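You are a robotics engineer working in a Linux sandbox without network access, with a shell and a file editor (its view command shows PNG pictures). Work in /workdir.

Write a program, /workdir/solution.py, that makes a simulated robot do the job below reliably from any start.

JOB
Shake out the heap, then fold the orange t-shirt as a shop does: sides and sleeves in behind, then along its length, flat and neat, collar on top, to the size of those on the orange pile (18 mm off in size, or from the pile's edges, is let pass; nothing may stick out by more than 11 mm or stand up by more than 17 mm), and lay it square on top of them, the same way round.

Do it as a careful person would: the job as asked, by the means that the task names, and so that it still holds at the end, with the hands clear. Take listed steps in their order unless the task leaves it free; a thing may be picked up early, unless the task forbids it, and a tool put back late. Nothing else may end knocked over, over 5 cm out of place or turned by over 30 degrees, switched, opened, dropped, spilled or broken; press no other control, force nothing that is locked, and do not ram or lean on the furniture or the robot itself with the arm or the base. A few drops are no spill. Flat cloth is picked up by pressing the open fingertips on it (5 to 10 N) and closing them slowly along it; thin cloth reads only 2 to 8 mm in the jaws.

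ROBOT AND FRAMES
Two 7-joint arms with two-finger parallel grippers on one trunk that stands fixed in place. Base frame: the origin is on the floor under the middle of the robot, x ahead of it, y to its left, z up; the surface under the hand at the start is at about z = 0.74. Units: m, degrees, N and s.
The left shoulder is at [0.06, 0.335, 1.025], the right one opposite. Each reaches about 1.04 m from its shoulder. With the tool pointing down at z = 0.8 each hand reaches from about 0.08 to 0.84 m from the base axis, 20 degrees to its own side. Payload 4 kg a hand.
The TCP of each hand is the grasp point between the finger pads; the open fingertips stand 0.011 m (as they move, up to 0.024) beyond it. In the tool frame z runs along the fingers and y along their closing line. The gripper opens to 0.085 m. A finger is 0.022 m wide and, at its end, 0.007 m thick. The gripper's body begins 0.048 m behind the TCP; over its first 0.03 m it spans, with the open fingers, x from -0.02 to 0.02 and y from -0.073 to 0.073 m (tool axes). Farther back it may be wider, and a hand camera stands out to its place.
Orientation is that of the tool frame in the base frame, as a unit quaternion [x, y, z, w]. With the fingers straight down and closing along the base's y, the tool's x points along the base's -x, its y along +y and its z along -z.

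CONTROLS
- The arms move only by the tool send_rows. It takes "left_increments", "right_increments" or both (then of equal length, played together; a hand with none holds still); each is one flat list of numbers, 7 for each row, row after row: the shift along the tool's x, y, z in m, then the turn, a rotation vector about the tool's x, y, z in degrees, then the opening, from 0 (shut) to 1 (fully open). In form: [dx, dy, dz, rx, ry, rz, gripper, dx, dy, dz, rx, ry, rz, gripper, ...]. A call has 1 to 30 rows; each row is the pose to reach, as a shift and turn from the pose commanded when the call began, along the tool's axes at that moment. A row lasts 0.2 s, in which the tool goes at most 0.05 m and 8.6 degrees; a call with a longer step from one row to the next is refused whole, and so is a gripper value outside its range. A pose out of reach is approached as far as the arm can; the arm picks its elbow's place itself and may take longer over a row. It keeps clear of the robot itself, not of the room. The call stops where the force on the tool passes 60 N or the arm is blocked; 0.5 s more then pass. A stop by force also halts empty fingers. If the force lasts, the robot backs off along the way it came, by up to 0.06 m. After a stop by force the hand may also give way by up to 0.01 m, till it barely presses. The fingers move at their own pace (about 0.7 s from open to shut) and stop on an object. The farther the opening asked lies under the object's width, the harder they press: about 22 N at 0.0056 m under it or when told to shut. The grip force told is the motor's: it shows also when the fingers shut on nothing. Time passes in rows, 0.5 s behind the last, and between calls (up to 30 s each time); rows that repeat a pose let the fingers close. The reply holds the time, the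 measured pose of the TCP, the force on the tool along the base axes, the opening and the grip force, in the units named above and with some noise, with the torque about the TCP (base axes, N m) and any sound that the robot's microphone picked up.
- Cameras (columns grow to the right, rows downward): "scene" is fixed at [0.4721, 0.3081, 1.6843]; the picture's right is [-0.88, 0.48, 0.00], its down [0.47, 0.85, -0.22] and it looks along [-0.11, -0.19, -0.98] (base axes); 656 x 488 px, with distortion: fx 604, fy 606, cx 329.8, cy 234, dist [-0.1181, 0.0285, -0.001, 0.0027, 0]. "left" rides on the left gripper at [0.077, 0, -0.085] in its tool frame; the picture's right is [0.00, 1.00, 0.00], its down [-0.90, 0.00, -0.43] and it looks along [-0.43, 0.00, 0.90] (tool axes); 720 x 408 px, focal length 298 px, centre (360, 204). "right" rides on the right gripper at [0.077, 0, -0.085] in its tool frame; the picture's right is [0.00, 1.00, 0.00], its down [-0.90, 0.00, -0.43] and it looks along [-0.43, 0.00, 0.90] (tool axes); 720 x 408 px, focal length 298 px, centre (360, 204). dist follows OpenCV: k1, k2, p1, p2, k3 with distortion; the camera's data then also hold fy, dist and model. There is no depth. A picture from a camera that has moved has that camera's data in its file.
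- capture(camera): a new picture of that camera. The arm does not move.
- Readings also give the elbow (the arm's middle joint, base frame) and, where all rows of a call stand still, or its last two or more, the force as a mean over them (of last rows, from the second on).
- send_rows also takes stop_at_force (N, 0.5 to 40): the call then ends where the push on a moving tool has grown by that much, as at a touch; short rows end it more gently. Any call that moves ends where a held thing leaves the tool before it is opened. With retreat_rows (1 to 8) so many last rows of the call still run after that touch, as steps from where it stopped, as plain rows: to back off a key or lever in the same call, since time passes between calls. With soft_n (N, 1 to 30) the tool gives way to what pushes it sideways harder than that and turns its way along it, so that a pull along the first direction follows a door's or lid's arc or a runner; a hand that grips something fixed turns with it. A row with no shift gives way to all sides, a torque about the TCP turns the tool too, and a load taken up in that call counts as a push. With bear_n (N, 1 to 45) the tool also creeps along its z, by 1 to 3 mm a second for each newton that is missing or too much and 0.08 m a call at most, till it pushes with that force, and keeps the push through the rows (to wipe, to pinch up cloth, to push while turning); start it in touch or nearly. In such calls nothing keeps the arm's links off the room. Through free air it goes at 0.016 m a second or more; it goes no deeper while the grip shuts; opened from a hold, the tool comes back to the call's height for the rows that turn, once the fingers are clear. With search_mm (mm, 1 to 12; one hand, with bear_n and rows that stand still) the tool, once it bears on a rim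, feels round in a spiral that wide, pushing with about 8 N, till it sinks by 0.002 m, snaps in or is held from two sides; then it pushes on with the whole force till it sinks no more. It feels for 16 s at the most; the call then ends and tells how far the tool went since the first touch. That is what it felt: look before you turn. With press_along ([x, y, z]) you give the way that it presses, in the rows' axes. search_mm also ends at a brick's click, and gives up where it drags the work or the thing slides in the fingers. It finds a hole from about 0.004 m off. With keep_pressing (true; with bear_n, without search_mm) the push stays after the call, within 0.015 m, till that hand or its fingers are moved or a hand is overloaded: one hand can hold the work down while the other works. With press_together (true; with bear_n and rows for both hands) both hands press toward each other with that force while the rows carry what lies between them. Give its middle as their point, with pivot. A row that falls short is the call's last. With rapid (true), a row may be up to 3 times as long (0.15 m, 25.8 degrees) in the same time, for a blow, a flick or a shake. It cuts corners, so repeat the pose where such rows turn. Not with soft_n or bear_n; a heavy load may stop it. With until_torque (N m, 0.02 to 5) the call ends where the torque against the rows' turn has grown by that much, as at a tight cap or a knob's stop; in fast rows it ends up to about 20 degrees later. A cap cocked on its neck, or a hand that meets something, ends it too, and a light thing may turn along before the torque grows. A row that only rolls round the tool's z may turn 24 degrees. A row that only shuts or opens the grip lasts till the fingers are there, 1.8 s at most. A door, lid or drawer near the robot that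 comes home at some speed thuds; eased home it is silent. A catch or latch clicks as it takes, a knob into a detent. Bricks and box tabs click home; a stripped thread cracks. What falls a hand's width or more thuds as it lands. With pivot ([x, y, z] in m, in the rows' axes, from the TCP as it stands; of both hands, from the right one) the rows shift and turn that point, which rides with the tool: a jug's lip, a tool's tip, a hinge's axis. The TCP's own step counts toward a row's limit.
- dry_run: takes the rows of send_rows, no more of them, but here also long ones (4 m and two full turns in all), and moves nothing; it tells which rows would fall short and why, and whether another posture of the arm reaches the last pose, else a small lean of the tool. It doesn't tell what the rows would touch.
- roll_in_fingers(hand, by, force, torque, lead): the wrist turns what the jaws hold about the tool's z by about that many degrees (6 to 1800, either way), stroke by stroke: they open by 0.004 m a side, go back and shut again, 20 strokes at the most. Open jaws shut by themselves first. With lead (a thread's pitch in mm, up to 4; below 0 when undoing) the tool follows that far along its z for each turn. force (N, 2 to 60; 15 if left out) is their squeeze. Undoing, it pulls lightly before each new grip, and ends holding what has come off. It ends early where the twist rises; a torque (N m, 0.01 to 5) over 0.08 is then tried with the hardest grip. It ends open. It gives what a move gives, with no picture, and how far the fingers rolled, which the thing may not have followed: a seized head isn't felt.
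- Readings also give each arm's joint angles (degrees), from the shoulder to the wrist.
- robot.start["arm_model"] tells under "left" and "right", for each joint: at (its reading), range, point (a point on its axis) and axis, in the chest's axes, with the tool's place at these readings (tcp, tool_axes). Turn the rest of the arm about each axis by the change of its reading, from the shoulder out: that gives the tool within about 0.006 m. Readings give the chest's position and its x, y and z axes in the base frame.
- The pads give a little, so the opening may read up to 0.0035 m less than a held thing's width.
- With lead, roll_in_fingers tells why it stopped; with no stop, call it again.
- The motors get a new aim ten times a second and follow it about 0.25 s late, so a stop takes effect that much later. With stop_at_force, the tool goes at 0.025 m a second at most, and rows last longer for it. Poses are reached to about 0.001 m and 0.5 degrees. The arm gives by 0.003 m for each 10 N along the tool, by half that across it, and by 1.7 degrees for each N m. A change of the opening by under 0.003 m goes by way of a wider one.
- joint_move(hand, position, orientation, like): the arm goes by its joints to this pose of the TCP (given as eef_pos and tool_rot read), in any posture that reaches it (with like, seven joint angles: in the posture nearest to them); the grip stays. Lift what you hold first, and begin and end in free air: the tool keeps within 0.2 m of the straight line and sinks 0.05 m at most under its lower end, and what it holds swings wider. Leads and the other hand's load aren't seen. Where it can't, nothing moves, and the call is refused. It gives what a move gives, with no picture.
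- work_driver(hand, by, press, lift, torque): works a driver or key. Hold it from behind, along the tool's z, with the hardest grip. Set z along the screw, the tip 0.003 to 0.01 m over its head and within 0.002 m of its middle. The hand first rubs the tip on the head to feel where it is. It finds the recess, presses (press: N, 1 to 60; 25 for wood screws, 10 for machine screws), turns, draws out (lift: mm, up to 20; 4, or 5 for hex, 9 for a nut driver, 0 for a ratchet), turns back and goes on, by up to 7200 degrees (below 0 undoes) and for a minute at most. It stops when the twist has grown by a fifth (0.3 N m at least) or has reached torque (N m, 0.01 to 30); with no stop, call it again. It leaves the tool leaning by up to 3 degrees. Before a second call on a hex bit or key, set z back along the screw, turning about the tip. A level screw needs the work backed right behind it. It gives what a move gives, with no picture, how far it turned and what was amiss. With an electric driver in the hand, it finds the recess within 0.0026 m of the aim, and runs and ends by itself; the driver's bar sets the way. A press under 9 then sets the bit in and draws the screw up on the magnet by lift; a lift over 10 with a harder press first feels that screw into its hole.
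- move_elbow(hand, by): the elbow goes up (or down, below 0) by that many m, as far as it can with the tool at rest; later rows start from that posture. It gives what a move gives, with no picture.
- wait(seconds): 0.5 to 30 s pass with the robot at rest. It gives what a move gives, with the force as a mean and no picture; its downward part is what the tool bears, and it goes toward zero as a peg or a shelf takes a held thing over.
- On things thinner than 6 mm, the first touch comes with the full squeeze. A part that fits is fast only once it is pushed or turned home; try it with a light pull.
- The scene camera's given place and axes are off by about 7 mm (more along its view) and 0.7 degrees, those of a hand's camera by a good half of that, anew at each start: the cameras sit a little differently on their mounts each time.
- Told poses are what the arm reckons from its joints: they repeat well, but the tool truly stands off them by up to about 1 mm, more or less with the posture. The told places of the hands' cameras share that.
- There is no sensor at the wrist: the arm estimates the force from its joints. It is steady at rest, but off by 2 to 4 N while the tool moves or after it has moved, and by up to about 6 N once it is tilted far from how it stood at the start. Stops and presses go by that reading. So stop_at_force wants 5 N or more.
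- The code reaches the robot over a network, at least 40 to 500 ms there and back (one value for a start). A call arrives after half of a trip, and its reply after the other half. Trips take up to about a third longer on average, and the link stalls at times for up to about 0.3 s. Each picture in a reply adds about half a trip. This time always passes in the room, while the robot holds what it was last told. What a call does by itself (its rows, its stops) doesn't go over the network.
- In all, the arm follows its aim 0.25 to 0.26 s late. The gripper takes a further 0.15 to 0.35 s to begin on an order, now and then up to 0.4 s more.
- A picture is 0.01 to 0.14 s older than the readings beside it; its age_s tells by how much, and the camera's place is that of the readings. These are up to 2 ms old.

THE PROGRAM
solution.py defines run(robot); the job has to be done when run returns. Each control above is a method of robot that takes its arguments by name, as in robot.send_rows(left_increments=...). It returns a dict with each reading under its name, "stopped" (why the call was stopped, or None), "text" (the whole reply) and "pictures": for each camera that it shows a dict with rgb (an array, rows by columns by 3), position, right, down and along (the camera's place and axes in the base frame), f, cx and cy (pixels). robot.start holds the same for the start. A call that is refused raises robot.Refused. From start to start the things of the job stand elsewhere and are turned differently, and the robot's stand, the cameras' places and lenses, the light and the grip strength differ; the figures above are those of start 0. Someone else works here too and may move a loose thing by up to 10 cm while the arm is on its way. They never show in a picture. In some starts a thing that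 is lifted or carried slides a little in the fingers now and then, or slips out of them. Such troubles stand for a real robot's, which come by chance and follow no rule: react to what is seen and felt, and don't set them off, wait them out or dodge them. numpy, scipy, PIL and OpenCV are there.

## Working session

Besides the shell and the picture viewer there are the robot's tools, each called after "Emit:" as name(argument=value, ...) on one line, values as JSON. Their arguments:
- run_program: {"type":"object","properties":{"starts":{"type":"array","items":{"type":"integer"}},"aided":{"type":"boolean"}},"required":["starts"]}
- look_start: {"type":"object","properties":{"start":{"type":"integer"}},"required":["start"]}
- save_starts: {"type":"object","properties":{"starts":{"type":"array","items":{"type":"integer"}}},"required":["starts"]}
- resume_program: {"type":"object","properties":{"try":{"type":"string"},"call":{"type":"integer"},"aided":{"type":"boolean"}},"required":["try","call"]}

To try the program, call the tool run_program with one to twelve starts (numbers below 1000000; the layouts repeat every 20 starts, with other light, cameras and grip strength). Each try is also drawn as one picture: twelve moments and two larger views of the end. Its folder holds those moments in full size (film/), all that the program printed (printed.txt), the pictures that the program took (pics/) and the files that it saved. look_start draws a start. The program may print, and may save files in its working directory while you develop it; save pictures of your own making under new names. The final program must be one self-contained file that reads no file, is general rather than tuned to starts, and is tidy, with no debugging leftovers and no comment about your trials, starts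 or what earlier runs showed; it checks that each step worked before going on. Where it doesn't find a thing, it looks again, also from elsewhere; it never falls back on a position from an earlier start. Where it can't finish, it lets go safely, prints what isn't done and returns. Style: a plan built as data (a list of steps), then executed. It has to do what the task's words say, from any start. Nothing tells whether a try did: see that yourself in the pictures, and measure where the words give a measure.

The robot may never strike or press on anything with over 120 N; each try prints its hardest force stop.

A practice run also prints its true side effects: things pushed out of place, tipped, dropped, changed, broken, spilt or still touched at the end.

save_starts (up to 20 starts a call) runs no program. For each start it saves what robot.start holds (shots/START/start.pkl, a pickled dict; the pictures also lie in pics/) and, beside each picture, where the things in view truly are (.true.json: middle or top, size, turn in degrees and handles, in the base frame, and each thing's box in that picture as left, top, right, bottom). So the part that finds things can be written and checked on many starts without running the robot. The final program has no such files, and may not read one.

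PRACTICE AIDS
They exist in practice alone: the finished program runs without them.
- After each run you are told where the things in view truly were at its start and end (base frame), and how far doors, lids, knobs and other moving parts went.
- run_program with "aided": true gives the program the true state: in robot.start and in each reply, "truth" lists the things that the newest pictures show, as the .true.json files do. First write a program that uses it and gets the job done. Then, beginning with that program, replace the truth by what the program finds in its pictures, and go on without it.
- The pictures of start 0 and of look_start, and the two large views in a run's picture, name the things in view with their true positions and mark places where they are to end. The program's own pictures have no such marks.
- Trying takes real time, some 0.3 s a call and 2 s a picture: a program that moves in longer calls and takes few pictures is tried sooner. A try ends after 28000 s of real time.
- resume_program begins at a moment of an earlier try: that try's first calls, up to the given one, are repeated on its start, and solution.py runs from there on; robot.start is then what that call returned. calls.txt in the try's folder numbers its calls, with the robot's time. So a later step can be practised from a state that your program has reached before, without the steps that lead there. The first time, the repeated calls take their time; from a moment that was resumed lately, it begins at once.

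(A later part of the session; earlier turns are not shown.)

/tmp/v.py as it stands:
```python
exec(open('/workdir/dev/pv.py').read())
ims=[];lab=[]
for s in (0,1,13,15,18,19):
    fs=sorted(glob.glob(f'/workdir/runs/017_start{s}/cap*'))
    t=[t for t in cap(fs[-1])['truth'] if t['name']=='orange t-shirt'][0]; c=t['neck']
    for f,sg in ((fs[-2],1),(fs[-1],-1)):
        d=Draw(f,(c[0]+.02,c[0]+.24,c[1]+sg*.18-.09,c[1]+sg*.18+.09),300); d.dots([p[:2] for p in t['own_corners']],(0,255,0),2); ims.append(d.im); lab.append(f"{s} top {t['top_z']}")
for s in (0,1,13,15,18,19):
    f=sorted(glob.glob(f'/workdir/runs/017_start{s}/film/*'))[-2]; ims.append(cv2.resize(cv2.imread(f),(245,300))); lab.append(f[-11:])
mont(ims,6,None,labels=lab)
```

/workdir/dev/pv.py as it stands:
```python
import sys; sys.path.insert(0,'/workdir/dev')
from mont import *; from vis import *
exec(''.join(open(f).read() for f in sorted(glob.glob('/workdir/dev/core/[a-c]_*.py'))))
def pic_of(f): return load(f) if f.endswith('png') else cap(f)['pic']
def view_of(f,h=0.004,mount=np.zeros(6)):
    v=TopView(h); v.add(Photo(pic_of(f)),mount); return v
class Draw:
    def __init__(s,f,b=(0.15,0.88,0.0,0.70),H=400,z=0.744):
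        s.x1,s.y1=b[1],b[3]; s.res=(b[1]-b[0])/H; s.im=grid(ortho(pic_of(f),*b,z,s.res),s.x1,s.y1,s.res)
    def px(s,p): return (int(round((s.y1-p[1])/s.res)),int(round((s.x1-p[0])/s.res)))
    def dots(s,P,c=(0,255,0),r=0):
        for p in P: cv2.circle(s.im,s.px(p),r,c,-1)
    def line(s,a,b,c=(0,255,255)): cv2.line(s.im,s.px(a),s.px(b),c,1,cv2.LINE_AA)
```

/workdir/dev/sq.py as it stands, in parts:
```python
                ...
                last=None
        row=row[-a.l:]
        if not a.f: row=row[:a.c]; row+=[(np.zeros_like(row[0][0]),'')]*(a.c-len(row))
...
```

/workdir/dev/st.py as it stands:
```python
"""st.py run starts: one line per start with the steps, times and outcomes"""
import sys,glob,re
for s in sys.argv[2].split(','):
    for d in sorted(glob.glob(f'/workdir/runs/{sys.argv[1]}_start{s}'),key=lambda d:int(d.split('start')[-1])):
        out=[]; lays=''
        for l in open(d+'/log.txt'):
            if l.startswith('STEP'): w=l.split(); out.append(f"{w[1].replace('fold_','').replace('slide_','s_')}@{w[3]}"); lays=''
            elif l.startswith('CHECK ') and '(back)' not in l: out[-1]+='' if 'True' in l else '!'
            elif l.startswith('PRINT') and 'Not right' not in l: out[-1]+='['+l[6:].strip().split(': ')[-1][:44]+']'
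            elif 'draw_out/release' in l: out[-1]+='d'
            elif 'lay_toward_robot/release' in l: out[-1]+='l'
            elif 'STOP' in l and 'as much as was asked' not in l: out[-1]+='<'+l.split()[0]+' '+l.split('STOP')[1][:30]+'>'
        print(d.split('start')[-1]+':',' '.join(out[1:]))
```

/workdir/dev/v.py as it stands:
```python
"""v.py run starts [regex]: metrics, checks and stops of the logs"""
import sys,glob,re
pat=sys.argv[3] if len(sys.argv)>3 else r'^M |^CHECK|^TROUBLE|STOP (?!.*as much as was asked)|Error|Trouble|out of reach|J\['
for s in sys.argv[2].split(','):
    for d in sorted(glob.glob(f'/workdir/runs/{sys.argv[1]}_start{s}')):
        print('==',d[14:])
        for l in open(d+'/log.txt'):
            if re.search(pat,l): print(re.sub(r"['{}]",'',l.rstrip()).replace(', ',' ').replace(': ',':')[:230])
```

Emit:
run_program(starts=[20,21,22,23,25,30,31,32,33,34,36,37], aided=true)

```text
start 20: the program ran to its end; ended at 474 s after 197 calls; force stops 0; side effects: none; picture: runs/051_start20/film.png
truly, at the start (base frame, m): orange t-shirt middle [0.486, 0.308, 0.776], its own corners (two of the hem, then the upper outer ends) [[0.559, 0.304, 0.743], [0.474, 0.287, 0.76], [0.47, 0.409, 0.741], [0.54, 0.231, 0.741]], the middle of its top edge [0.393, 0.356, 0.742], 17% lying open; folded orange t-shirt middle [0.448, -0.059, 0.771], turned -80.0 degrees; folded orange t-shirt middle [0.459, -0.047, 0.75], turned -82.0 degrees
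truly, at the end (base frame, m): orange t-shirt middle [0.435, 0.323, 0.749], its own corners (two of the hem, then the upper outer ends) [[0.454, 0.21, 0.766], [0.358, 0.1, 0.742], [0.646, 0.235, 0.744], [0.297, 0.529, 0.758]], the middle of its top edge [0.525, 0.472, 0.742], 58% lying open; folded orange t-shirt middle [0.448, -0.059, 0.771], turned -80.0 degrees; folded orange t-shirt middle [0.459, -0.047, 0.75], turned -82.0 degrees; shirt tub middle [0.689, -0.362, 0.775], turned -1.0 degrees
EXC Cut('time')

start 21: the program ran to its end; ended at 507 s after 251 calls; force stops 0; side effects: none; picture: runs/051_start21/film.png
truly, at the start (base frame, m): orange t-shirt middle [0.444, 0.322, 0.776], its own corners (two of the hem, then the upper outer ends) [[0.371, 0.326, 0.743], [0.456, 0.343, 0.76], [0.46, 0.221, 0.741], [0.39, 0.399, 0.741]], the middle of its top edge [0.537, 0.274, 0.742], 17% lying open; folded orange t-shirt middle [0.396, -0.075, 0.771], turned -79.0 degrees; folded orange t-shirt middle [0.407, -0.063, 0.75], turned -81.0 degrees; pink wiping cloth middle [0.576, 0.758, 0.766], its own corners [[0.61, 0.67, 0.754], [0.599, 0.741, 0.745], [0.541, 0.881, 0.786], [0.614, 0.699, 0.777]], 24% lying open
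truly, at the end (base frame, m): orange t-shirt middle [0.389, -0.077, 0.792], its own corners (two of the hem, then the upper outer ends) [[0.517, 0.001, 0.793], [0.518, -0.109, 0.791], [0.351, -0.058, 0.79], [0.311, 0.009, 0.791]], the middle of its top edge [0.506, -0.06, 0.787], 30% lying open; folded orange t-shirt middle [0.396, -0.075, 0.771], turned -79.0 degrees; shirt tub middle [0.619, -0.357, 0.775], turned 1.0 degrees; folded orange t-shirt middle [0.407, -0.063, 0.75], turned -81.0 degrees

start 22: the program ran to its end; ended at 650 s after 304 calls; force stops 0; side effects: none; picture: runs/051_start22/film.png
truly, at the start (base frame, m): orange t-shirt middle [0.444, 0.322, 0.776], its own corners (two of the hem, then the upper outer ends) [[0.371, 0.326, 0.743], [0.456, 0.343, 0.76], [0.46, 0.221, 0.741], [0.39, 0.399, 0.741]], the middle of its top edge [0.537, 0.274, 0.742], 17% lying open; folded orange t-shirt middle [0.383, -0.071, 0.771], turned -80.0 degrees; folded orange t-shirt middle [0.395, -0.058, 0.75], turned -83.0 degrees; pink wiping cloth middle [0.576, 0.758, 0.766], its own corners [[0.61, 0.67, 0.754], [0.599, 0.741, 0.745], [0.541, 0.881, 0.786], [0.614, 0.699, 0.777]], 24% lying open
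truly, at the end (base frame, m): orange t-shirt middle [0.385, 0.359, 0.746], its own corners (two of the hem, then the upper outer ends) [[0.631, 0.499, 0.75], [0.586, 0.175, 0.747], [0.295, 0.138, 0.75], [0.32, 0.63, 0.752]], the middle of its top edge [0.36, 0.359, 0.746], 72% lying open; folded orange t-shirt middle [0.384, -0.073, 0.771], turned -79.0 degrees; shirt tub middle [0.64, -0.355, 0.775], turned 0.0 degrees; folded orange t-shirt middle [0.395, -0.06, 0.75], turned -82.0 degrees
EXC Cut('time')

start 23: the program ran to its end; ended at 475 s after 204 calls; force stops 0; side effects: none; picture: runs/051_start23/film.png
truly, at the start (base frame, m): orange t-shirt middle [0.444, 0.322, 0.776], its own corners (two of the hem, then the upper outer ends) [[0.371, 0.326, 0.743], [0.456, 0.344, 0.76], [0.459, 0.221, 0.741], [0.39, 0.399, 0.741]], the middle of its top edge [0.537, 0.274, 0.742], 17% lying open; folded orange t-shirt middle [0.393, -0.039, 0.771], turned -99.0 degrees; folded orange t-shirt middle [0.402, -0.044, 0.75], turned -102.0 degrees; pink wiping cloth middle [0.575, 0.759, 0.766], its own corners [[0.61, 0.67, 0.754], [0.599, 0.741, 0.745], [0.541, 0.881, 0.786], [0.613, 0.7, 0.777]], 24% lying open; grey school sock middle [0.396, 0.814, 0.748], its own corners (two of the hem, then the upper outer ends) [[0.43, 0.956, 0.749], [0.33, 0.82, 0.749], [0.406, 0.662, 0.75], [0.455, 0.69, 0.751]], the middle of its top edge [0.4, 0.842, 0.745], 100% lying open; washing tray middle [0.595, 0.813, 0.757], turned -90.0 degrees; sock tray middle [0.35, 0.813, 0.746], turned -90.0 degrees; grey school sock middle [0.312, 0.814, 0.748], its own corners (two of the hem, then the upper outer ends) [[0.347, 0.956, 0.749], [0.246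, 0.82, 0.749], [0.322, 0.662, 0.75], [0.371, 0.69, 0.751]], the middle of its top edge [0.316, 0.842, 0.745], 100% lying open
truly, at the end (base frame, m): orange t-shirt middle [0.398, 0.372, 0.745], its own corners (two of the hem, then the upper outer ends) [[0.616, 0.184, 0.742], [0.639, 0.52, 0.748], [0.314, 0.644, 0.747], [0.304, 0.122, 0.75]], the middle of its top edge [0.356, 0.396, 0.746], 76% lying open; shirt tub middle [0.64, -0.355, 0.775], turned 0.0 degrees; folded orange t-shirt middle [0.397, -0.047, 0.771], turned -97.0 degrees; folded orange t-shirt middle [0.404, -0.046, 0.75], turned -101.0 degrees
EXC Cut('time')

start 25: the program ran to its end; ended at 405 s after 183 calls; force stops 0; side effects: none; picture: runs/051_start25/film.png
truly, at the start (base frame, m): orange t-shirt middle [0.444, 0.322, 0.776], its own corners (two of the hem, then the upper outer ends) [[0.371, 0.326, 0.743], [0.456, 0.344, 0.76], [0.459, 0.221, 0.741], [0.39, 0.399, 0.741]], the middle of its top edge [0.537, 0.274, 0.742], 17% lying open; folded orange t-shirt middle [0.434, -0.054, 0.771], turned -90.0 degrees; folded orange t-shirt middle [0.443, -0.051, 0.75], turned -92.0 degrees; pink wiping cloth middle [0.575, 0.759, 0.766], its own corners [[0.61, 0.67, 0.754], [0.599, 0.741, 0.745], [0.541, 0.881, 0.786], [0.613, 0.7, 0.777]], 24% lying open; grey school sock middle [0.396, 0.814, 0.748], its own corners (two of the hem, then the upper outer ends) [[0.43, 0.956, 0.749], [0.33, 0.82, 0.749], [0.406, 0.662, 0.75], [0.455, 0.69, 0.751]], the middle of its top edge [0.4, 0.842, 0.745], 100% lying open; sock tray middle [0.35, 0.813, 0.746], turned -90.0 degrees; washing tray middle [0.595, 0.813, 0.757], turned -90.0 degrees; grey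 school sock middle [0.312, 0.814, 0.748], its own corners (two of the hem, then the upper outer ends) [[0.347, 0.956, 0.749], [0.246, 0.82, 0.749], [0.322, 0.662, 0.75], [0.371, 0.69, 0.751]], the middle of its top edge [0.316, 0.842, 0.745], 100% lying open; blue wiping cloth middle [0.595, 0.9, 0.762], its own corners [[0.638, 0.883, 0.745], [0.582, 0.81, 0.746], [0.58, 0.938, 0.775], [0.653, 0.987, 0.757]], 24% lying open
truly, at the end (base frame, m): orange t-shirt middle [0.386, 0.36, 0.748], its own corners (two of the hem, then the upper outer ends) [[0.612, 0.52, 0.754], [0.621, 0.179, 0.751], [0.29, 0.113, 0.742], [0.312, 0.539, 0.776]], the middle of its top edge [0.343, 0.379, 0.747], 68% lying open; shirt tub middle [0.623, -0.359, 0.775], turned 2.0 degrees; folded orange t-shirt middle [0.434, -0.054, 0.771], turned -90.0 degrees; folded orange t-shirt middle [0.443, -0.051, 0.75], turned -92.0 degrees
EXC Cut('time')

start 30: the program ran to its end; ended at 464 s after 208 calls; force stops 0; side effects: none; picture: runs/051_start30/film.png
truly, at the start (base frame, m): orange t-shirt middle [0.436, 0.308, 0.776], its own corners (two of the hem, then the upper outer ends) [[0.509, 0.304, 0.743], [0.424, 0.287, 0.76], [0.42, 0.409, 0.741], [0.49, 0.231, 0.741]], the middle of its top edge [0.343, 0.356, 0.742], 17% lying open; folded orange t-shirt middle [0.421, -0.026, 0.771], turned -70.0 degrees; folded orange t-shirt middle [0.43, -0.014, 0.75], turned -73.0 degrees; pink wiping cloth middle [0.576, 0.758, 0.766], its own corners [[0.61, 0.67, 0.754], [0.599, 0.741, 0.745], [0.541, 0.881, 0.786], [0.614, 0.699, 0.777]], 24% lying open; grey school sock middle [0.396, 0.814, 0.748], its own corners (two of the hem, then the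 upper outer ends) [[0.431, 0.955, 0.749], [0.33, 0.82, 0.749], [0.406, 0.662, 0.75], [0.455, 0.69, 0.751]], the middle of its top edge [0.401, 0.842, 0.745], 100% lying open; washing tray middle [0.595, 0.813, 0.757], turned -90.0 degrees
truly, at the end (base frame, m): orange t-shirt middle [0.406, 0.385, 0.747], its own corners (two of the hem, then the upper outer ends) [[0.636, 0.564, 0.748], [0.634, 0.22, 0.75], [0.281, 0.131, 0.741], [0.294, 0.619, 0.756]], the middle of its top edge [0.288, 0.357, 0.743], 75% lying open; shirt tub middle [0.639, -0.359, 0.775], turned -3.0 degrees; folded orange t-shirt middle [0.421, -0.026, 0.771], turned -70.0 degrees; folded orange t-shirt middle [0.43, -0.014, 0.75], turned -73.0 degrees
EXC Cut('time')

start 31: the program ran to its end; ended at 526 s after 205 calls; force stops 0; side effects: none; picture: runs/051_start31/film.png
truly, at the start (base frame, m): orange t-shirt middle [0.436, 0.308, 0.776], its own corners (two of the hem, then the upper outer ends) [[0.509, 0.304, 0.743], [0.424, 0.287, 0.76], [0.42, 0.409, 0.741], [0.49, 0.231, 0.741]], the middle of its top edge [0.343, 0.356, 0.742], 17% lying open; folded orange t-shirt middle [0.429, -0.049, 0.771], turned -92.0 degrees; folded orange t-shirt middle [0.438, -0.048, 0.75], turned -95.0 degrees
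truly, at the end (base frame, m): orange t-shirt middle [0.368, 0.319, 0.748], its own corners (two of the hem, then the upper outer ends) [[0.574, 0.144, 0.752], [0.59, 0.478, 0.745], [0.295, 0.572, 0.743], [0.297, 0.12, 0.792]], the middle of its top edge [0.355, 0.306, 0.746], 66% lying open; folded orange t-shirt middle [0.431, -0.051, 0.771], turned -92.0 degrees; shirt tub middle [0.64, -0.355, 0.775], turned 0.0 degrees; folded orange t-shirt middle [0.438, -0.048, 0.75], turned -95.0 degrees
EXC Cut('time')

start 32: the program ran to its end; ended at 626 s after 238 calls; force stops 0; side effects: none; picture: runs/051_start32/film.png
truly, at the start (base frame, m): orange t-shirt middle [0.444, 0.322, 0.776], its own corners (two of the hem, then the upper outer ends) [[0.371, 0.326, 0.743], [0.456, 0.343, 0.76], [0.46, 0.221, 0.741], [0.39, 0.399, 0.741]], the middle of its top edge [0.537, 0.274, 0.742], 17% lying open; folded orange t-shirt middle [0.414, -0.054, 0.771], turned -63.0 degrees; folded orange t-shirt middle [0.42, -0.045, 0.75], turned -66.0 degrees
truly, at the end (base frame, m): orange t-shirt middle [0.341, 0.356, 0.752], its own corners (two of the hem, then the upper outer ends) [[0.378, 0.597, 0.742], [0.425, 0.533, 0.743], [0.371, 0.313, 0.766], [0.49, 0.28, 0.747]], the middle of its top edge [0.256, 0.154, 0.743], 49% lying open; shirt tub middle [0.64, -0.355, 0.775], turned 0.0 degrees; folded orange t-shirt middle [0.414, -0.054, 0.771], turned -63.0 degrees; folded orange t-shirt middle [0.42, -0.045, 0.75], turned -66.0 degrees
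EXC Cut('time')

start 33: the program ran to its end; ended at 521 s after 222 calls; force stops 0; side effects: none; picture: runs/051_start33/film.png
truly, at the start (base frame, m): orange t-shirt middle [0.494, 0.322, 0.776], its own corners (two of the hem, then the upper outer ends) [[0.421, 0.326, 0.743], [0.506, 0.343, 0.76], [0.51, 0.221, 0.741], [0.44, 0.399, 0.741]], the middle of its top edge [0.587, 0.274, 0.742], 17% lying open; grey school sock middle [0.446, 0.814, 0.748], its own corners (two of the hem, then the upper outer ends) [[0.481, 0.955, 0.749], [0.38, 0.82, 0.749], [0.456, 0.662, 0.75], [0.505, 0.69, 0.751]], the middle of its top edge [0.451, 0.842, 0.745], 100% lying open; folded orange t-shirt middle [0.463, -0.072, 0.771], turned -73.0 degrees; grey school sock middle [0.362, 0.814, 0.748], its own corners (two of the hem, then the upper outer ends) [[0.397, 0.955, 0.749], [0.296, 0.82, 0.749], [0.372, 0.662, 0.75], [0.421, 0.69, 0.751]], the middle of its top edge [0.367, 0.842, 0.745], 100% lying open; sock tray middle [0.4, 0.813, 0.746], turned -90.0 degrees; folded orange t-shirt middle [0.473, -0.059, 0.75], turned -76.0 degrees; pink wiping cloth middle [0.626, 0.758, 0.766], its own corners [[0.66, 0.67, 0.754], [0.649, 0.741, 0.745], [0.591, 0.881, 0.786], [0.664, 0.699, 0.777]], 24% lying open; washing tray middle [0.645, 0.813, 0.757], turned -90.0 degrees
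truly, at the end (base frame, m): orange t-shirt middle [0.457, -0.07, 0.793], its own corners (two of the hem, then the upper outer ends) [[0.566, -0.02, 0.784], [0.583, -0.116, 0.796], [0.487, -0.114, 0.806], [0.423, -0.08, 0.786]], the middle of its top edge [0.569, -0.045, 0.795], 30% lying open; folded orange t-shirt middle [0.456, -0.073, 0.771], turned -75.0 degrees; shirt tub middle [0.665, -0.358, 0.775], turned 2.0 degrees

start 34: the program ran to its end; ended at 390 s after 171 calls; force stops 0; side effects: none; picture: runs/051_start34/film.png
truly, at the start (base frame, m): orange t-shirt middle [0.536, 0.258, 0.776], its own corners (two of the hem, then the upper outer ends) [[0.609, 0.254, 0.743], [0.524, 0.237, 0.76], [0.52, 0.359, 0.741], [0.59, 0.181, 0.741]], the middle of its top edge [0.443, 0.306, 0.742], 17% lying open; folded orange t-shirt middle [0.543, -0.087, 0.771], turned -84.0 degrees; folded orange t-shirt middle [0.555, -0.078, 0.75], turned -86.0 degrees; grey school sock middle [0.496, 0.764, 0.748], its own corners (two of the hem, then the upper outer ends) [[0.531, 0.905, 0.749], [0.43, 0.77, 0.749], [0.506, 0.612, 0.75], [0.555, 0.64, 0.751]], the middle of its top edge [0.501, 0.792, 0.745], 100% lying open; grey school sock middle [0.412, 0.764, 0.748], its own corners (two of the hem, then the upper outer ends) [[0.447, 0.905, 0.749], [0.346, 0.77, 0.749], [0.422, 0.612, 0.75], [0.471, 0.64, 0.751]], the middle of its top edge [0.417, 0.792, 0.745], 100% lying open; sock tray middle [0.45, 0.763, 0.746], turned -90.0 degrees; pink wiping cloth middle [0.676, 0.708, 0.766], its own corners [[0.71, 0.62, 0.754], [0.699, 0.691, 0.745], [0.641, 0.831, 0.786], [0.714, 0.649, 0.777]], 24% lying open
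truly, at the end (base frame, m): orange t-shirt middle [0.532, -0.086, 0.792], its own corners (two of the hem, then the upper outer ends) [[0.666, -0.03, 0.795], [0.67, -0.139, 0.792], [0.522, -0.056, 0.799], [0.482, -0.096, 0.787]], the middle of its top edge [0.644, -0.072, 0.788], 31% lying open; folded orange t-shirt middle [0.555, -0.078, 0.75], turned -86.0 degrees; shirt tub middle [0.749, -0.408, 0.775], turned -1.0 degrees

start 36: the program ran to its end; ended at 495 s after 217 calls; force stops 0; side effects: none; picture: runs/051_start36/film.png
truly, at the start (base frame, m): orange t-shirt middle [0.436, 0.308, 0.776], its own corners (two of the hem, then the upper outer ends) [[0.509, 0.304, 0.743], [0.424, 0.287, 0.76], [0.42, 0.409, 0.741], [0.49, 0.231, 0.741]], the middle of its top edge [0.343, 0.356, 0.742], 17% lying open; folded orange t-shirt middle [0.437, -0.046, 0.771], turned -77.0 degrees; folded orange t-shirt middle [0.447, -0.033, 0.75], turned -80.0 degrees
truly, at the end (base frame, m): orange t-shirt middle [0.4, 0.374, 0.746], its own corners (two of the hem, then the upper outer ends) [[0.658, 0.505, 0.752], [0.592, 0.186, 0.742], [0.292, 0.144, 0.758], [0.314, 0.645, 0.754]], the middle of its top edge [0.364, 0.388, 0.749], 74% lying open; folded orange t-shirt middle [0.437, -0.046, 0.771], turned -77.0 degrees; shirt tub middle [0.659, -0.36, 0.775], turned -1.0 degrees; folded orange t-shirt middle [0.447, -0.033, 0.75], turned -80.0 degrees
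EXC Cut('time')

start 37: the program ran to its end; ended at 357 s after 162 calls; force stops 0; side effects: none; picture: runs/051_start37/film.png
truly, at the start (base frame, m): orange t-shirt middle [0.436, 0.308, 0.776], its own corners (two of the hem, then the upper outer ends) [[0.509, 0.304, 0.743], [0.424, 0.287, 0.76], [0.42, 0.409, 0.741], [0.49, 0.231, 0.741]], the middle of its top edge [0.343, 0.356, 0.742], 17% lying open; folded orange t-shirt middle [0.418, -0.062, 0.771], turned -96.0 degrees; folded orange t-shirt middle [0.427, -0.065, 0.75], turned -99.0 degrees; pink wiping cloth middle [0.576, 0.758, 0.766], its own corners [[0.61, 0.67, 0.754], [0.599, 0.741, 0.745], [0.541, 0.881, 0.786], [0.614, 0.699, 0.777]], 24% lying open; grey school sock middle [0.396, 0.814, 0.748], its own corners (two of the hem, then the upper outer ends) [[0.431, 0.955, 0.749], [0.33, 0.82, 0.749], [0.406, 0.662, 0.75], [0.455, 0.69, 0.751]], the middle of its top edge [0.401, 0.842, 0.745], 100% lying open; sock tray middle [0.35, 0.813, 0.746], turned -90.0 degrees; grey school sock middle [0.312, 0.814, 0.748], its own corners (two of the hem, then the upper outer ends) [[0.347, 0.955, 0.749], [0.246, 0.82, 0.749], [0.322, 0.662, 0.75], [0.371, 0.69, 0.751]], the middle of its top edge [0.317, 0.842, 0.745], 100% lying open
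truly, at the end (base frame, m): orange t-shirt middle [0.403, -0.056, 0.792], its own corners (two of the hem, then the upper outer ends) [[0.556, -0.028, 0.79], [0.523, -0.146, 0.795], [0.391, -0.036, 0.796], [0.346, -0.08, 0.793]], the middle of its top edge [0.513, -0.044, 0.788], 30% lying open; folded orange t-shirt middle [0.417, -0.062, 0.771], turned -96.0 degrees; shirt tub middle [0.64, -0.355, 0.775], turned 0.0 degrees; folded orange t-shirt middle [0.427, -0.065, 0.75], turned -99.0 degrees
```

```bash
cd /workdir/dev; python3 st.py 051 '*'; python3 sq.py 051 '*' 'turn_face_down|lay_flat' -c 7 -H 150
```

```text
20: shake_out@8ddllldddllldlll!
21: shake_out@15d[the right hand has no cloth in it.] shake_out@43dlll lay_flat@125 turn_face_down@139 s_left@139 right@146 s_aslant@153! left@166<#178  stopped in row 7 (left hand):>! s_straight@180 length@187! s_behind@197 lay_on_pile@205![The shirt lies folded on the pile.] pat@235
22: shake_out@15dll lay_flat@68 turn_face_down@81 s_left@101! right@108 s_aslant@115! left@128 s_straight@141 length@147[the left hand has no cloth in it.] shake_out@167ddlllddlll
23: shake_out@12dll lay_flat@68 turn_face_down@83! lay_flat@113! lay_flat@140! shake_out@167dll
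25: shake_out@10dll lay_flat@61 turn_face_down@74! lay_flat@104! lay_flat@125! shake_out@146dll
30: shake_out@9ddll lay_flat@71 turn_face_down@85! lay_flat@121! lay_flat@148! shake_out@175ddl
31: shake_out@8ddll lay_flat@64! turn_face_down@87[the hem does not lie straight.] shake_out@106dlllddll
32: shake_out@11dll lay_flat@60 turn_face_down@71[the hem does not lie straight.] shake_out@86dllldddddlll!
33: shake_out@9d<#24  stopped in row 8 (right hand)>[the right hand has no cloth in it.] shake_out@40ddl lay_flat@84 turn_face_down@95 s_left@116! right@123! s_aslant@130! left@143 s_straight@152 length@159[the left hand has no cloth in it.] length@170! s_behind@180 lay_on_pile@189![The shirt lies folded on the pile.] pat@210
34: shake_out@15dl lay_flat@60 turn_face_down@72 s_left@72 right@89 s_aslant@105 left@112 s_straight@119 length@125 s_behind@136 lay_on_pile@146[The shirt lies folded on the pile.] pat@161
36: shake_out@8ddll lay_flat@76 turn_face_down@90[the hem does not lie straight.] shake_out@109dllldlll
37: shake_out@9dl lay_flat@46 turn_face_down@59 s_left@59 right@66 s_aslant@74 left@88! s_straight@100 length@107! s_behind@117 lay_on_pile@125![The shirt lies folded on the pile.] pat@150Traceback (most recent call last):
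  File "/workdir/dev/sq.py", line 19, in <module>
    if not a.f: row=row[:a.c]; row+=[(np.zeros_like(row[0][0]),'')]*(a.c-len(row))
                                                    ~~~^^^
IndexError: list index out of range
```

View /workdir/tmp/a.jpg

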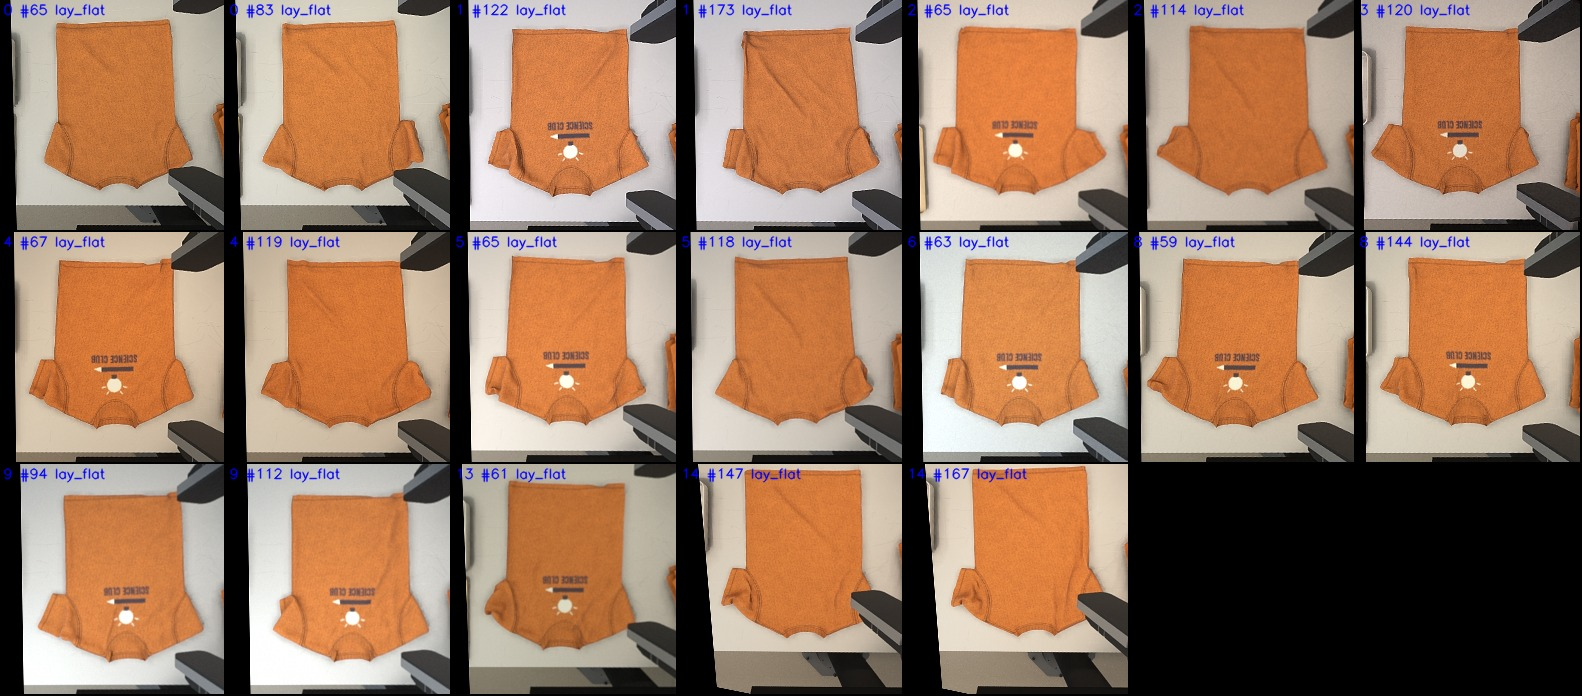

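```bash
cd /workdir/dev; sed -i 's/^        row=row\[-a.l:\]/        row=row[-a.l:]\n        if not row: continue/' sq.py; python3 sq.py 051 22,23,25,30,31,32,33,36 'turn_face_down|lay_flat' -f -c 8 -H 190
```

```text
(no output)
```

View /workdir/tmp/a.jpg

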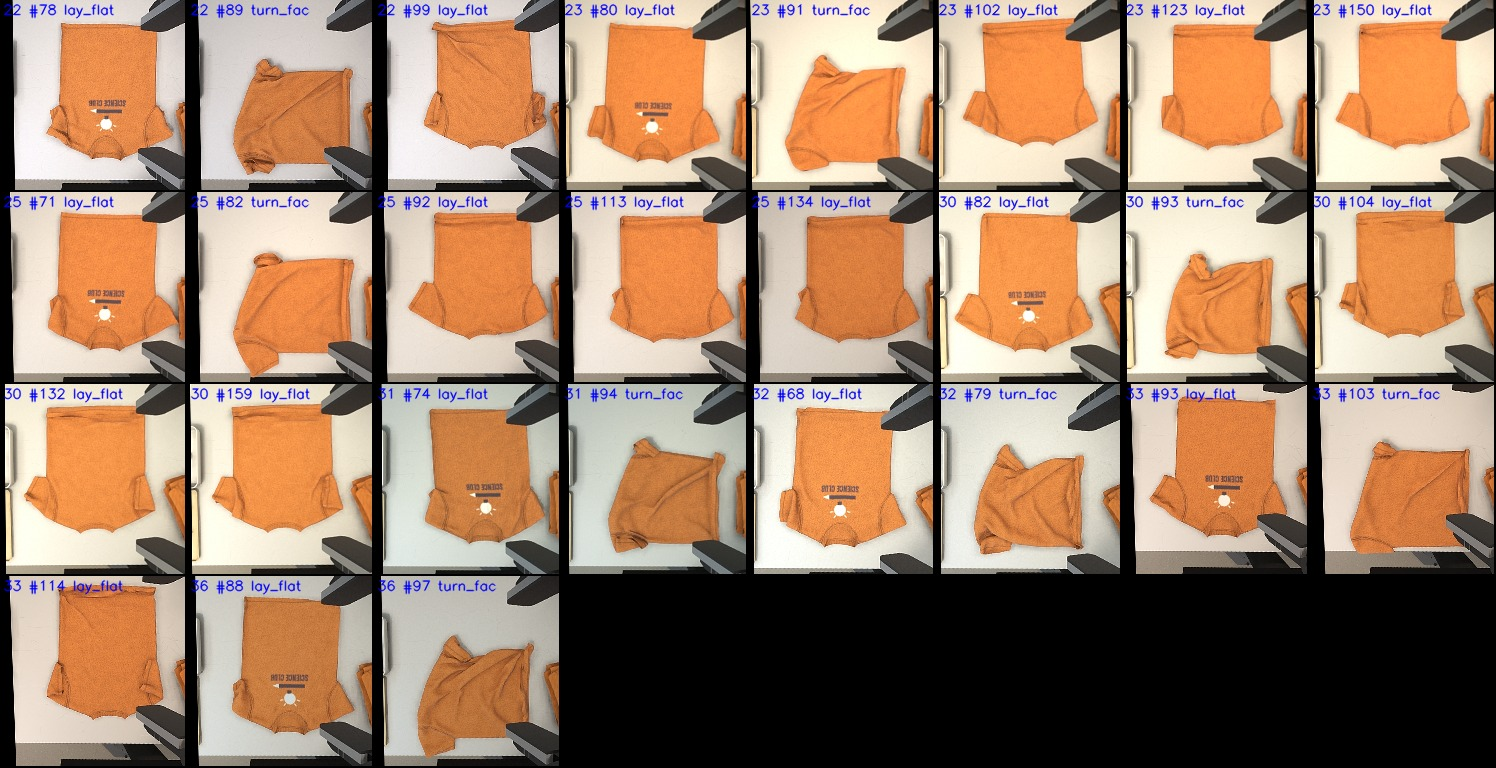

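```bash
cd /workdir/dev; python3 sq.py 051 21,22,33,34,37 'slide_left|fold_right|slide_aslant|fold_left|slide_straight|fold_length' -c 7 -H 220 -b 0.2,1.0,-0.05,0.7; python3 v.py 051 21,22,33,34,37 '^M (slide|fold|lay_on|heig)|STOP (?!.*as much as was asked)|STEP pat' | cut -c1-175
```

```text
== 051_start21
M slide_left o:[780 390] b:0.7 L:481 let:0 1:[172 174 175 237 170 261] -1:[173 174 175 194 159 215] hem:[-3 0 3]
M fold_right o:[783 395] b:1.5 L:485 let:0 1:[103 106 105 102 98 108] -1:[167 168 171 194 160 215] hem:[-3 1 -1]
M slide_aslant o:[878 403] b:39.1 L:483 let:0 1:[104 107 105 102 100 107] -1:[169 171 174 209 159 225] hem:[-4 0 -1]
#178 r1664 t364 fold_left/look/find_shirt L[0.825 0.306 1.222] w85.1 F4 R[0.469 -0.26 1.011] w38.0 F2 STOP stopped in row 7 (left hand):the arm was blocked; the commanded pose
M fold_left o:[876 407] b:39.9 L:484 let:0 1:[107 110 106 102 98 110] -1:[92 109 107 106 104 109] hem:[18 0 1]
M slide_straight o:[788 210] b:0.0 L:490 let:0 1:[108 106 104 101 100 110] -1:[104 106 104 102 100 106] hem:[-6 0 4]
M fold_length size:[230 218] box:[241 221] out:7 off:[39 231] turn:-10.3 let:[-62 7] pile:[233 210]
M heights [11 23 32 38 39] at [-87 84]
M slide_behind size:[233 217] box:[244 221] out:5 off:[5 1] turn:-0.0 let:[-64 4] pile:[231 208]
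M lay_on_pile size:[236 216] box:[245 219] out:7 off:[6 -2] turn:-1.3 let:[-69 2] pile:[231 209]
M heights [11 22 29 31 32] at [-79 -40]
STEP pat call 235
M heights [11 22 28 31 31] at [-71 40]
== 051_start22
M slide_left o:[784 389] b:1.4 L:457 let:0 1:[166 172 176 209 117 219] -1:[168 172 182 220 111 226] hem:[3 0 -1]
M fold_right o:[791 385] b:3.4 L:466 let:0 1:[102 106 107 103 93 108] -1:[173 181 195 237 137 243] hem:[4 -1 0]
M slide_aslant o:[876 399] b:37.6 L:467 let:0 1:[102 106 108 108 102 109] -1:[189 184 189 231 140 239] hem:[4 0 -2]
M fold_left o:[876 401] b:37.7 L:465 let:0 1:[102 107 109 107 100 109] -1:[105 107 107 109 109 110] hem:[1 0 0]
M slide_straight o:[788 205] b:-0.0 L:468 let:0 1:[103 107 107 108 101 109] -1:[103 107 105 107 105 107] hem:[0 0 0]
M heights [13 32 50 63 64] at [-45 -23]
== 051_start33
#24 r334 t59 spread/lay_toward_robot/pull_taut L[0.612 0.593 1.258] w2.8 F2 R[0.609 0.085 1.252] w0.0 F3 STOP stopped in row 8 (right hand):the held thing left the tool; the c
M slide_left o:[830 393] b:-1.1 L:477 let:0 1:[169 175 176 189 166 197] -1:[171 173 174 206 166 218] hem:[-2 0 1]
M fold_right o:[832 385] b:1.2 L:481 let:0 1:[103 107 106 100 92 108] -1:[177 186 192 229 177 241] hem:[-4 0 6]
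M slide_aslant o:[879 436] b:36.0 L:476 let:0 1:[104 107 106 102 107 109] -1:[184 187 191 221 174 232] hem:[-3 0 3]
M fold_left o:[880 437] b:34.9 L:477 let:0 1:[103 109 110 108 112 113] -1:[98 108 109 108 106 110] hem:[-8 0 2]
M slide_straight o:[797 221] b:1.1 L:478 let:0 1:[105 109 111 108 107 111] -1:[101 109 108 107 107 110] hem:[-9 0 2]
M fold_length size:[226 229] box:[230 234] out:4 off:[10 222] turn:-14.6 let:[-65 27] pile:[235 212]
M heights [21 33 49 64 64] at [-92 -98]
M slide_behind size:[227 226] box:[232 236] out:7 off:[3 2] turn:0.8 let:[-62 24] pile:[235 213]
M lay_on_pile size:[236 224] box:[242 228] out:2 off:[2 0] turn:-2.2 let:[-74 19] pile:[235 213]
M heights [19 30 41 52 54] at [-102 -80]
STEP pat call 210
M heights [18 29 39 49 50] at [-93 -101]
== 051_start34
M slide_left o:[856 365] b:-1.8 L:484 let:0 1:[170 169 171 253 170 263] -1:[170 171 173 212 164 214] hem:[-1 0 3]
M fold_right o:[859 361] b:-1.5 L:486 let:0 1:[106 109 106 101 96 110] -1:[174 173 178 219 174 220] hem:[2 -1 -3]
M slide_aslant o:[879 398] b:31.2 L:484 let:0 1:[106 109 106 105 104 109] -1:[175 175 180 249 177 258] hem:[0 0 -1]
M fold_left o:[879 401] b:31.7 L:486 let:0 1:[106 109 105 103 99 109] -1:[108 108 107 108 106 109] hem:[-4 0 0]
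M slide_straight o:[844 192] b:1.0 L:489 let:0 1:[105 106 105 102 100 108] -1:[107 106 105 104 104 107] hem:[-5 0 -2]
M fold_length size:[241 217] box:[248 224] out:5 off:[-80 260] turn:-3.9 let:[-66 14] pile:[238 214]
M heights [16 28 36 40 41] at [-91 -89]
M slide_behind size:[242 215] box:[248 221] out:3 off:[5 3] turn:0.9 let:[-58 14] pile:[235 212]
M lay_on_pile size:[245 220] box:[249 224] out:2 off:[4 -1] turn:-0.6 let:[-73 8] pile:[234 212]
M heights [15 26 33 40 41] at [-108 -101]
STEP pat call 161
M heights [15 26 33 40 41] at [-62 19]
== 051_start37
M slide_left o:[780 410] b:-0.0 L:478 let:0 1:[168 172 172 245 161 260] -1:[170 172 174 210 164 210] hem:[-2 0 2]
M fold_right o:[782 411] b:1.9 L:483 let:0 1:[106 109 107 102 92 110] -1:[170 176 182 220 171 221] hem:[-5 0 1]
M slide_aslant o:[875 447] b:39.5 L:483 let:0 1:[108 110 105 101 94 110] -1:[176 180 187 285 175 286] hem:[-5 0 2]
M fold_left o:[878 447] b:39.7 L:483 let:0 1:[106 107 103 98 91 108] -1:[105 106 105 105 107 108] hem:[-11 0 3]
M slide_straight o:[786 221] b:0.0 L:484 let:0 1:[107 105 103 99 94 107] -1:[101 103 101 101 102 103] hem:[-10 0 4]
M fold_length size:[238 211] box:[251 215] out:11 off:[-68 305] turn:7.5 let:[-78 25] pile:[237 214]
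M heights [8 22 31 35 36] at [-91 81]
M slide_behind size:[240 210] box:[251 217] out:9 off:[7 4] turn:0.7 let:[-75 24] pile:[229 207]
M lay_on_pile size:[240 210] box:[248 215] out:5 off:[2 4] turn:-0.9 let:[-82 16] pile:[229 207]
M heights [5 19 25 29 29] at [-64 31]
STEP pat call 150
M heights [8 21 26 28 29] at [-33 0]
```

View /workdir/tmp/a.jpg

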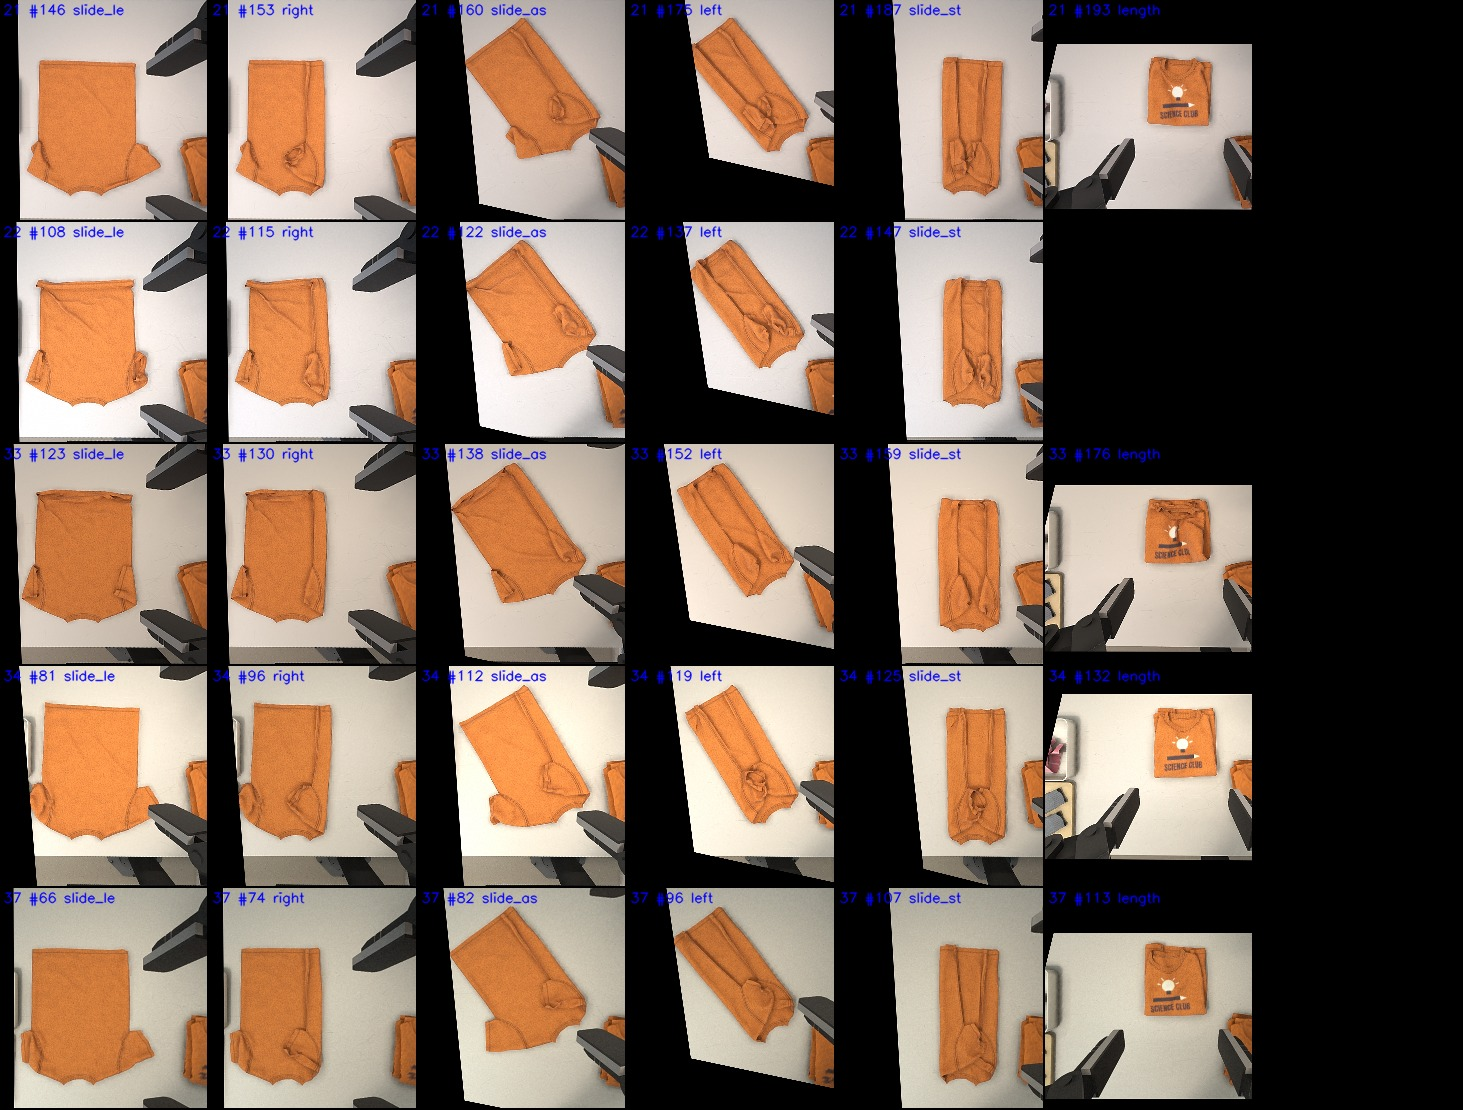

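```bash
cd /workdir/dev; python3 pk.py 051 21,34,37,33 -k 0,1 -c 4 -H 330 2>&1 | tail -9; grep -h "top 0" ../runs/051_start{21,34,37,33}/log.txt | grep "heights" | cut -c1-90
```

```text
051_start21 cap_038 h 10/50/90/99 [10. 23. 32. 38.]
051_start21 cap_047 h 10/50/90/99 [10. 22. 29. 32.]
051_start34 cap_036 h 10/50/90/99 [15. 27. 36. 40.]
051_start34 cap_044 h 10/50/90/99 [13. 26. 33. 41.]
051_start37 cap_024 h 10/50/90/99 [ 7. 22. 31. 36.]
051_start37 cap_033 h 10/50/90/99 [ 4. 18. 25. 30.]
051_start33 cap_034 h 10/50/90/99 [20. 33. 48. 59.]
051_start33 cap_041 h 10/50/90/99 [17. 30. 40. 52.]
#195 cap 38 left stands_up/heights/heights open 0.29 top 0.783
#197 cap 39 left stands_up/heights/heights open 0.29 top 0.783
#231 cap 47 left stands_up/heights/heights open 0.29 top 0.814
#235 cap 48 left stands_up/heights/heights open 0.29 top 0.814
#247 cap 50 left pat/heights/heights open 0.3 top 0.814
#251 cap 51 left pat/heights/heights open 0.3 top 0.814
#134 cap 36 left stands_up/heights/heights open 0.3 top 0.778
#136 cap 37 left stands_up/heights/heights open 0.3 top 0.778
#159 cap 44 left stands_up/heights/heights open 0.3 top 0.817
#161 cap 45 left stands_up/heights/heights open 0.3 top 0.817
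#169 cap 47 left pat/heights/heights open 0.31 top 0.817
#171 cap 48 left pat/heights/heights open 0.31 top 0.817
#115 cap 24 left stands_up/heights/heights open 0.29 top 0.777
#117 cap 25 left stands_up/heights/heights open 0.29 top 0.777
#147 cap 33 left stands_up/heights/heights open 0.3 top 0.815
#150 cap 34 left stands_up/heights/heights open 0.3 top 0.815
#159 cap 36 left pat/heights/heights open 0.3 top 0.814
#162 cap 37 left pat/heights/heights open 0.3 top 0.814
#178 cap 34 left stands_up/heights/heights open 0.28 top 0.804
#180 cap 35 left stands_up/heights/heights open 0.28 top 0.804
#205 cap 41 left stands_up/heights/heights open 0.29 top 0.827
#207 cap 42 left stands_up/heights/heights open 0.29 top 0.827
#220 cap 45 left pat/heights/heights open 0.3 top 0.825
#222 cap 46 left pat/heights/heights open 0.3 top 0.825
```

View /workdir/tmp/a.jpg

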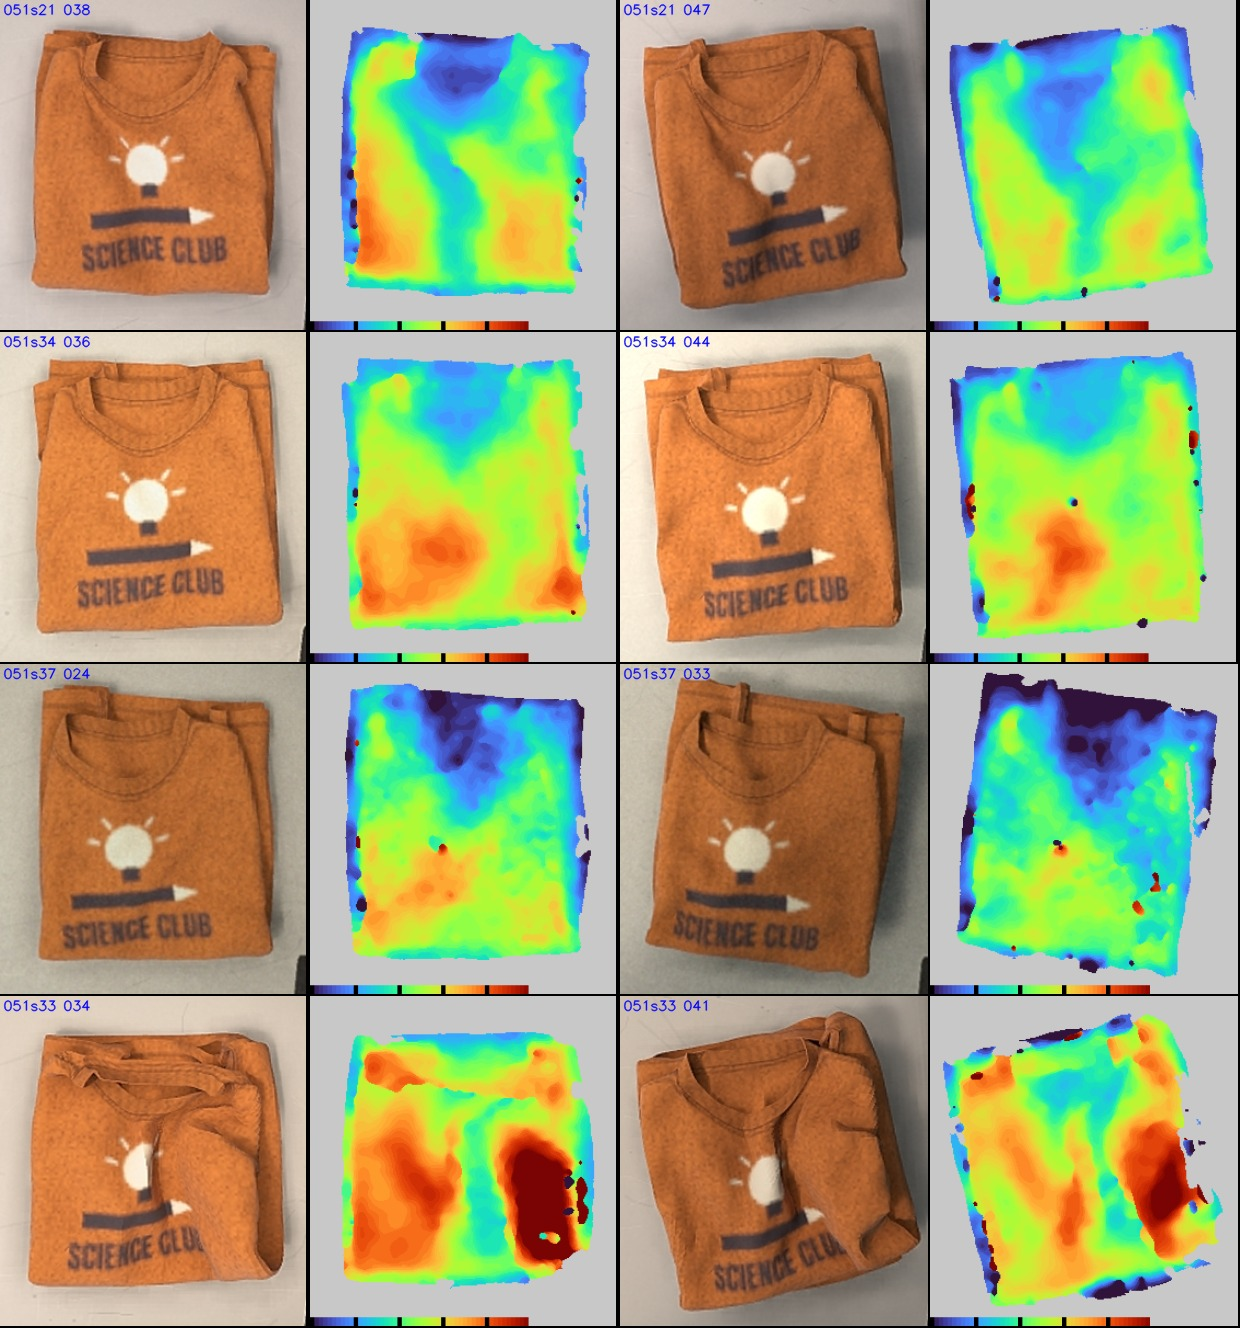

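```bash
cd /workdir/dev
python3 sq.py 051 20,32,36,22 'draw_out|lay_toward' -f -c 11 -H 140
```

```text
(no output)
```

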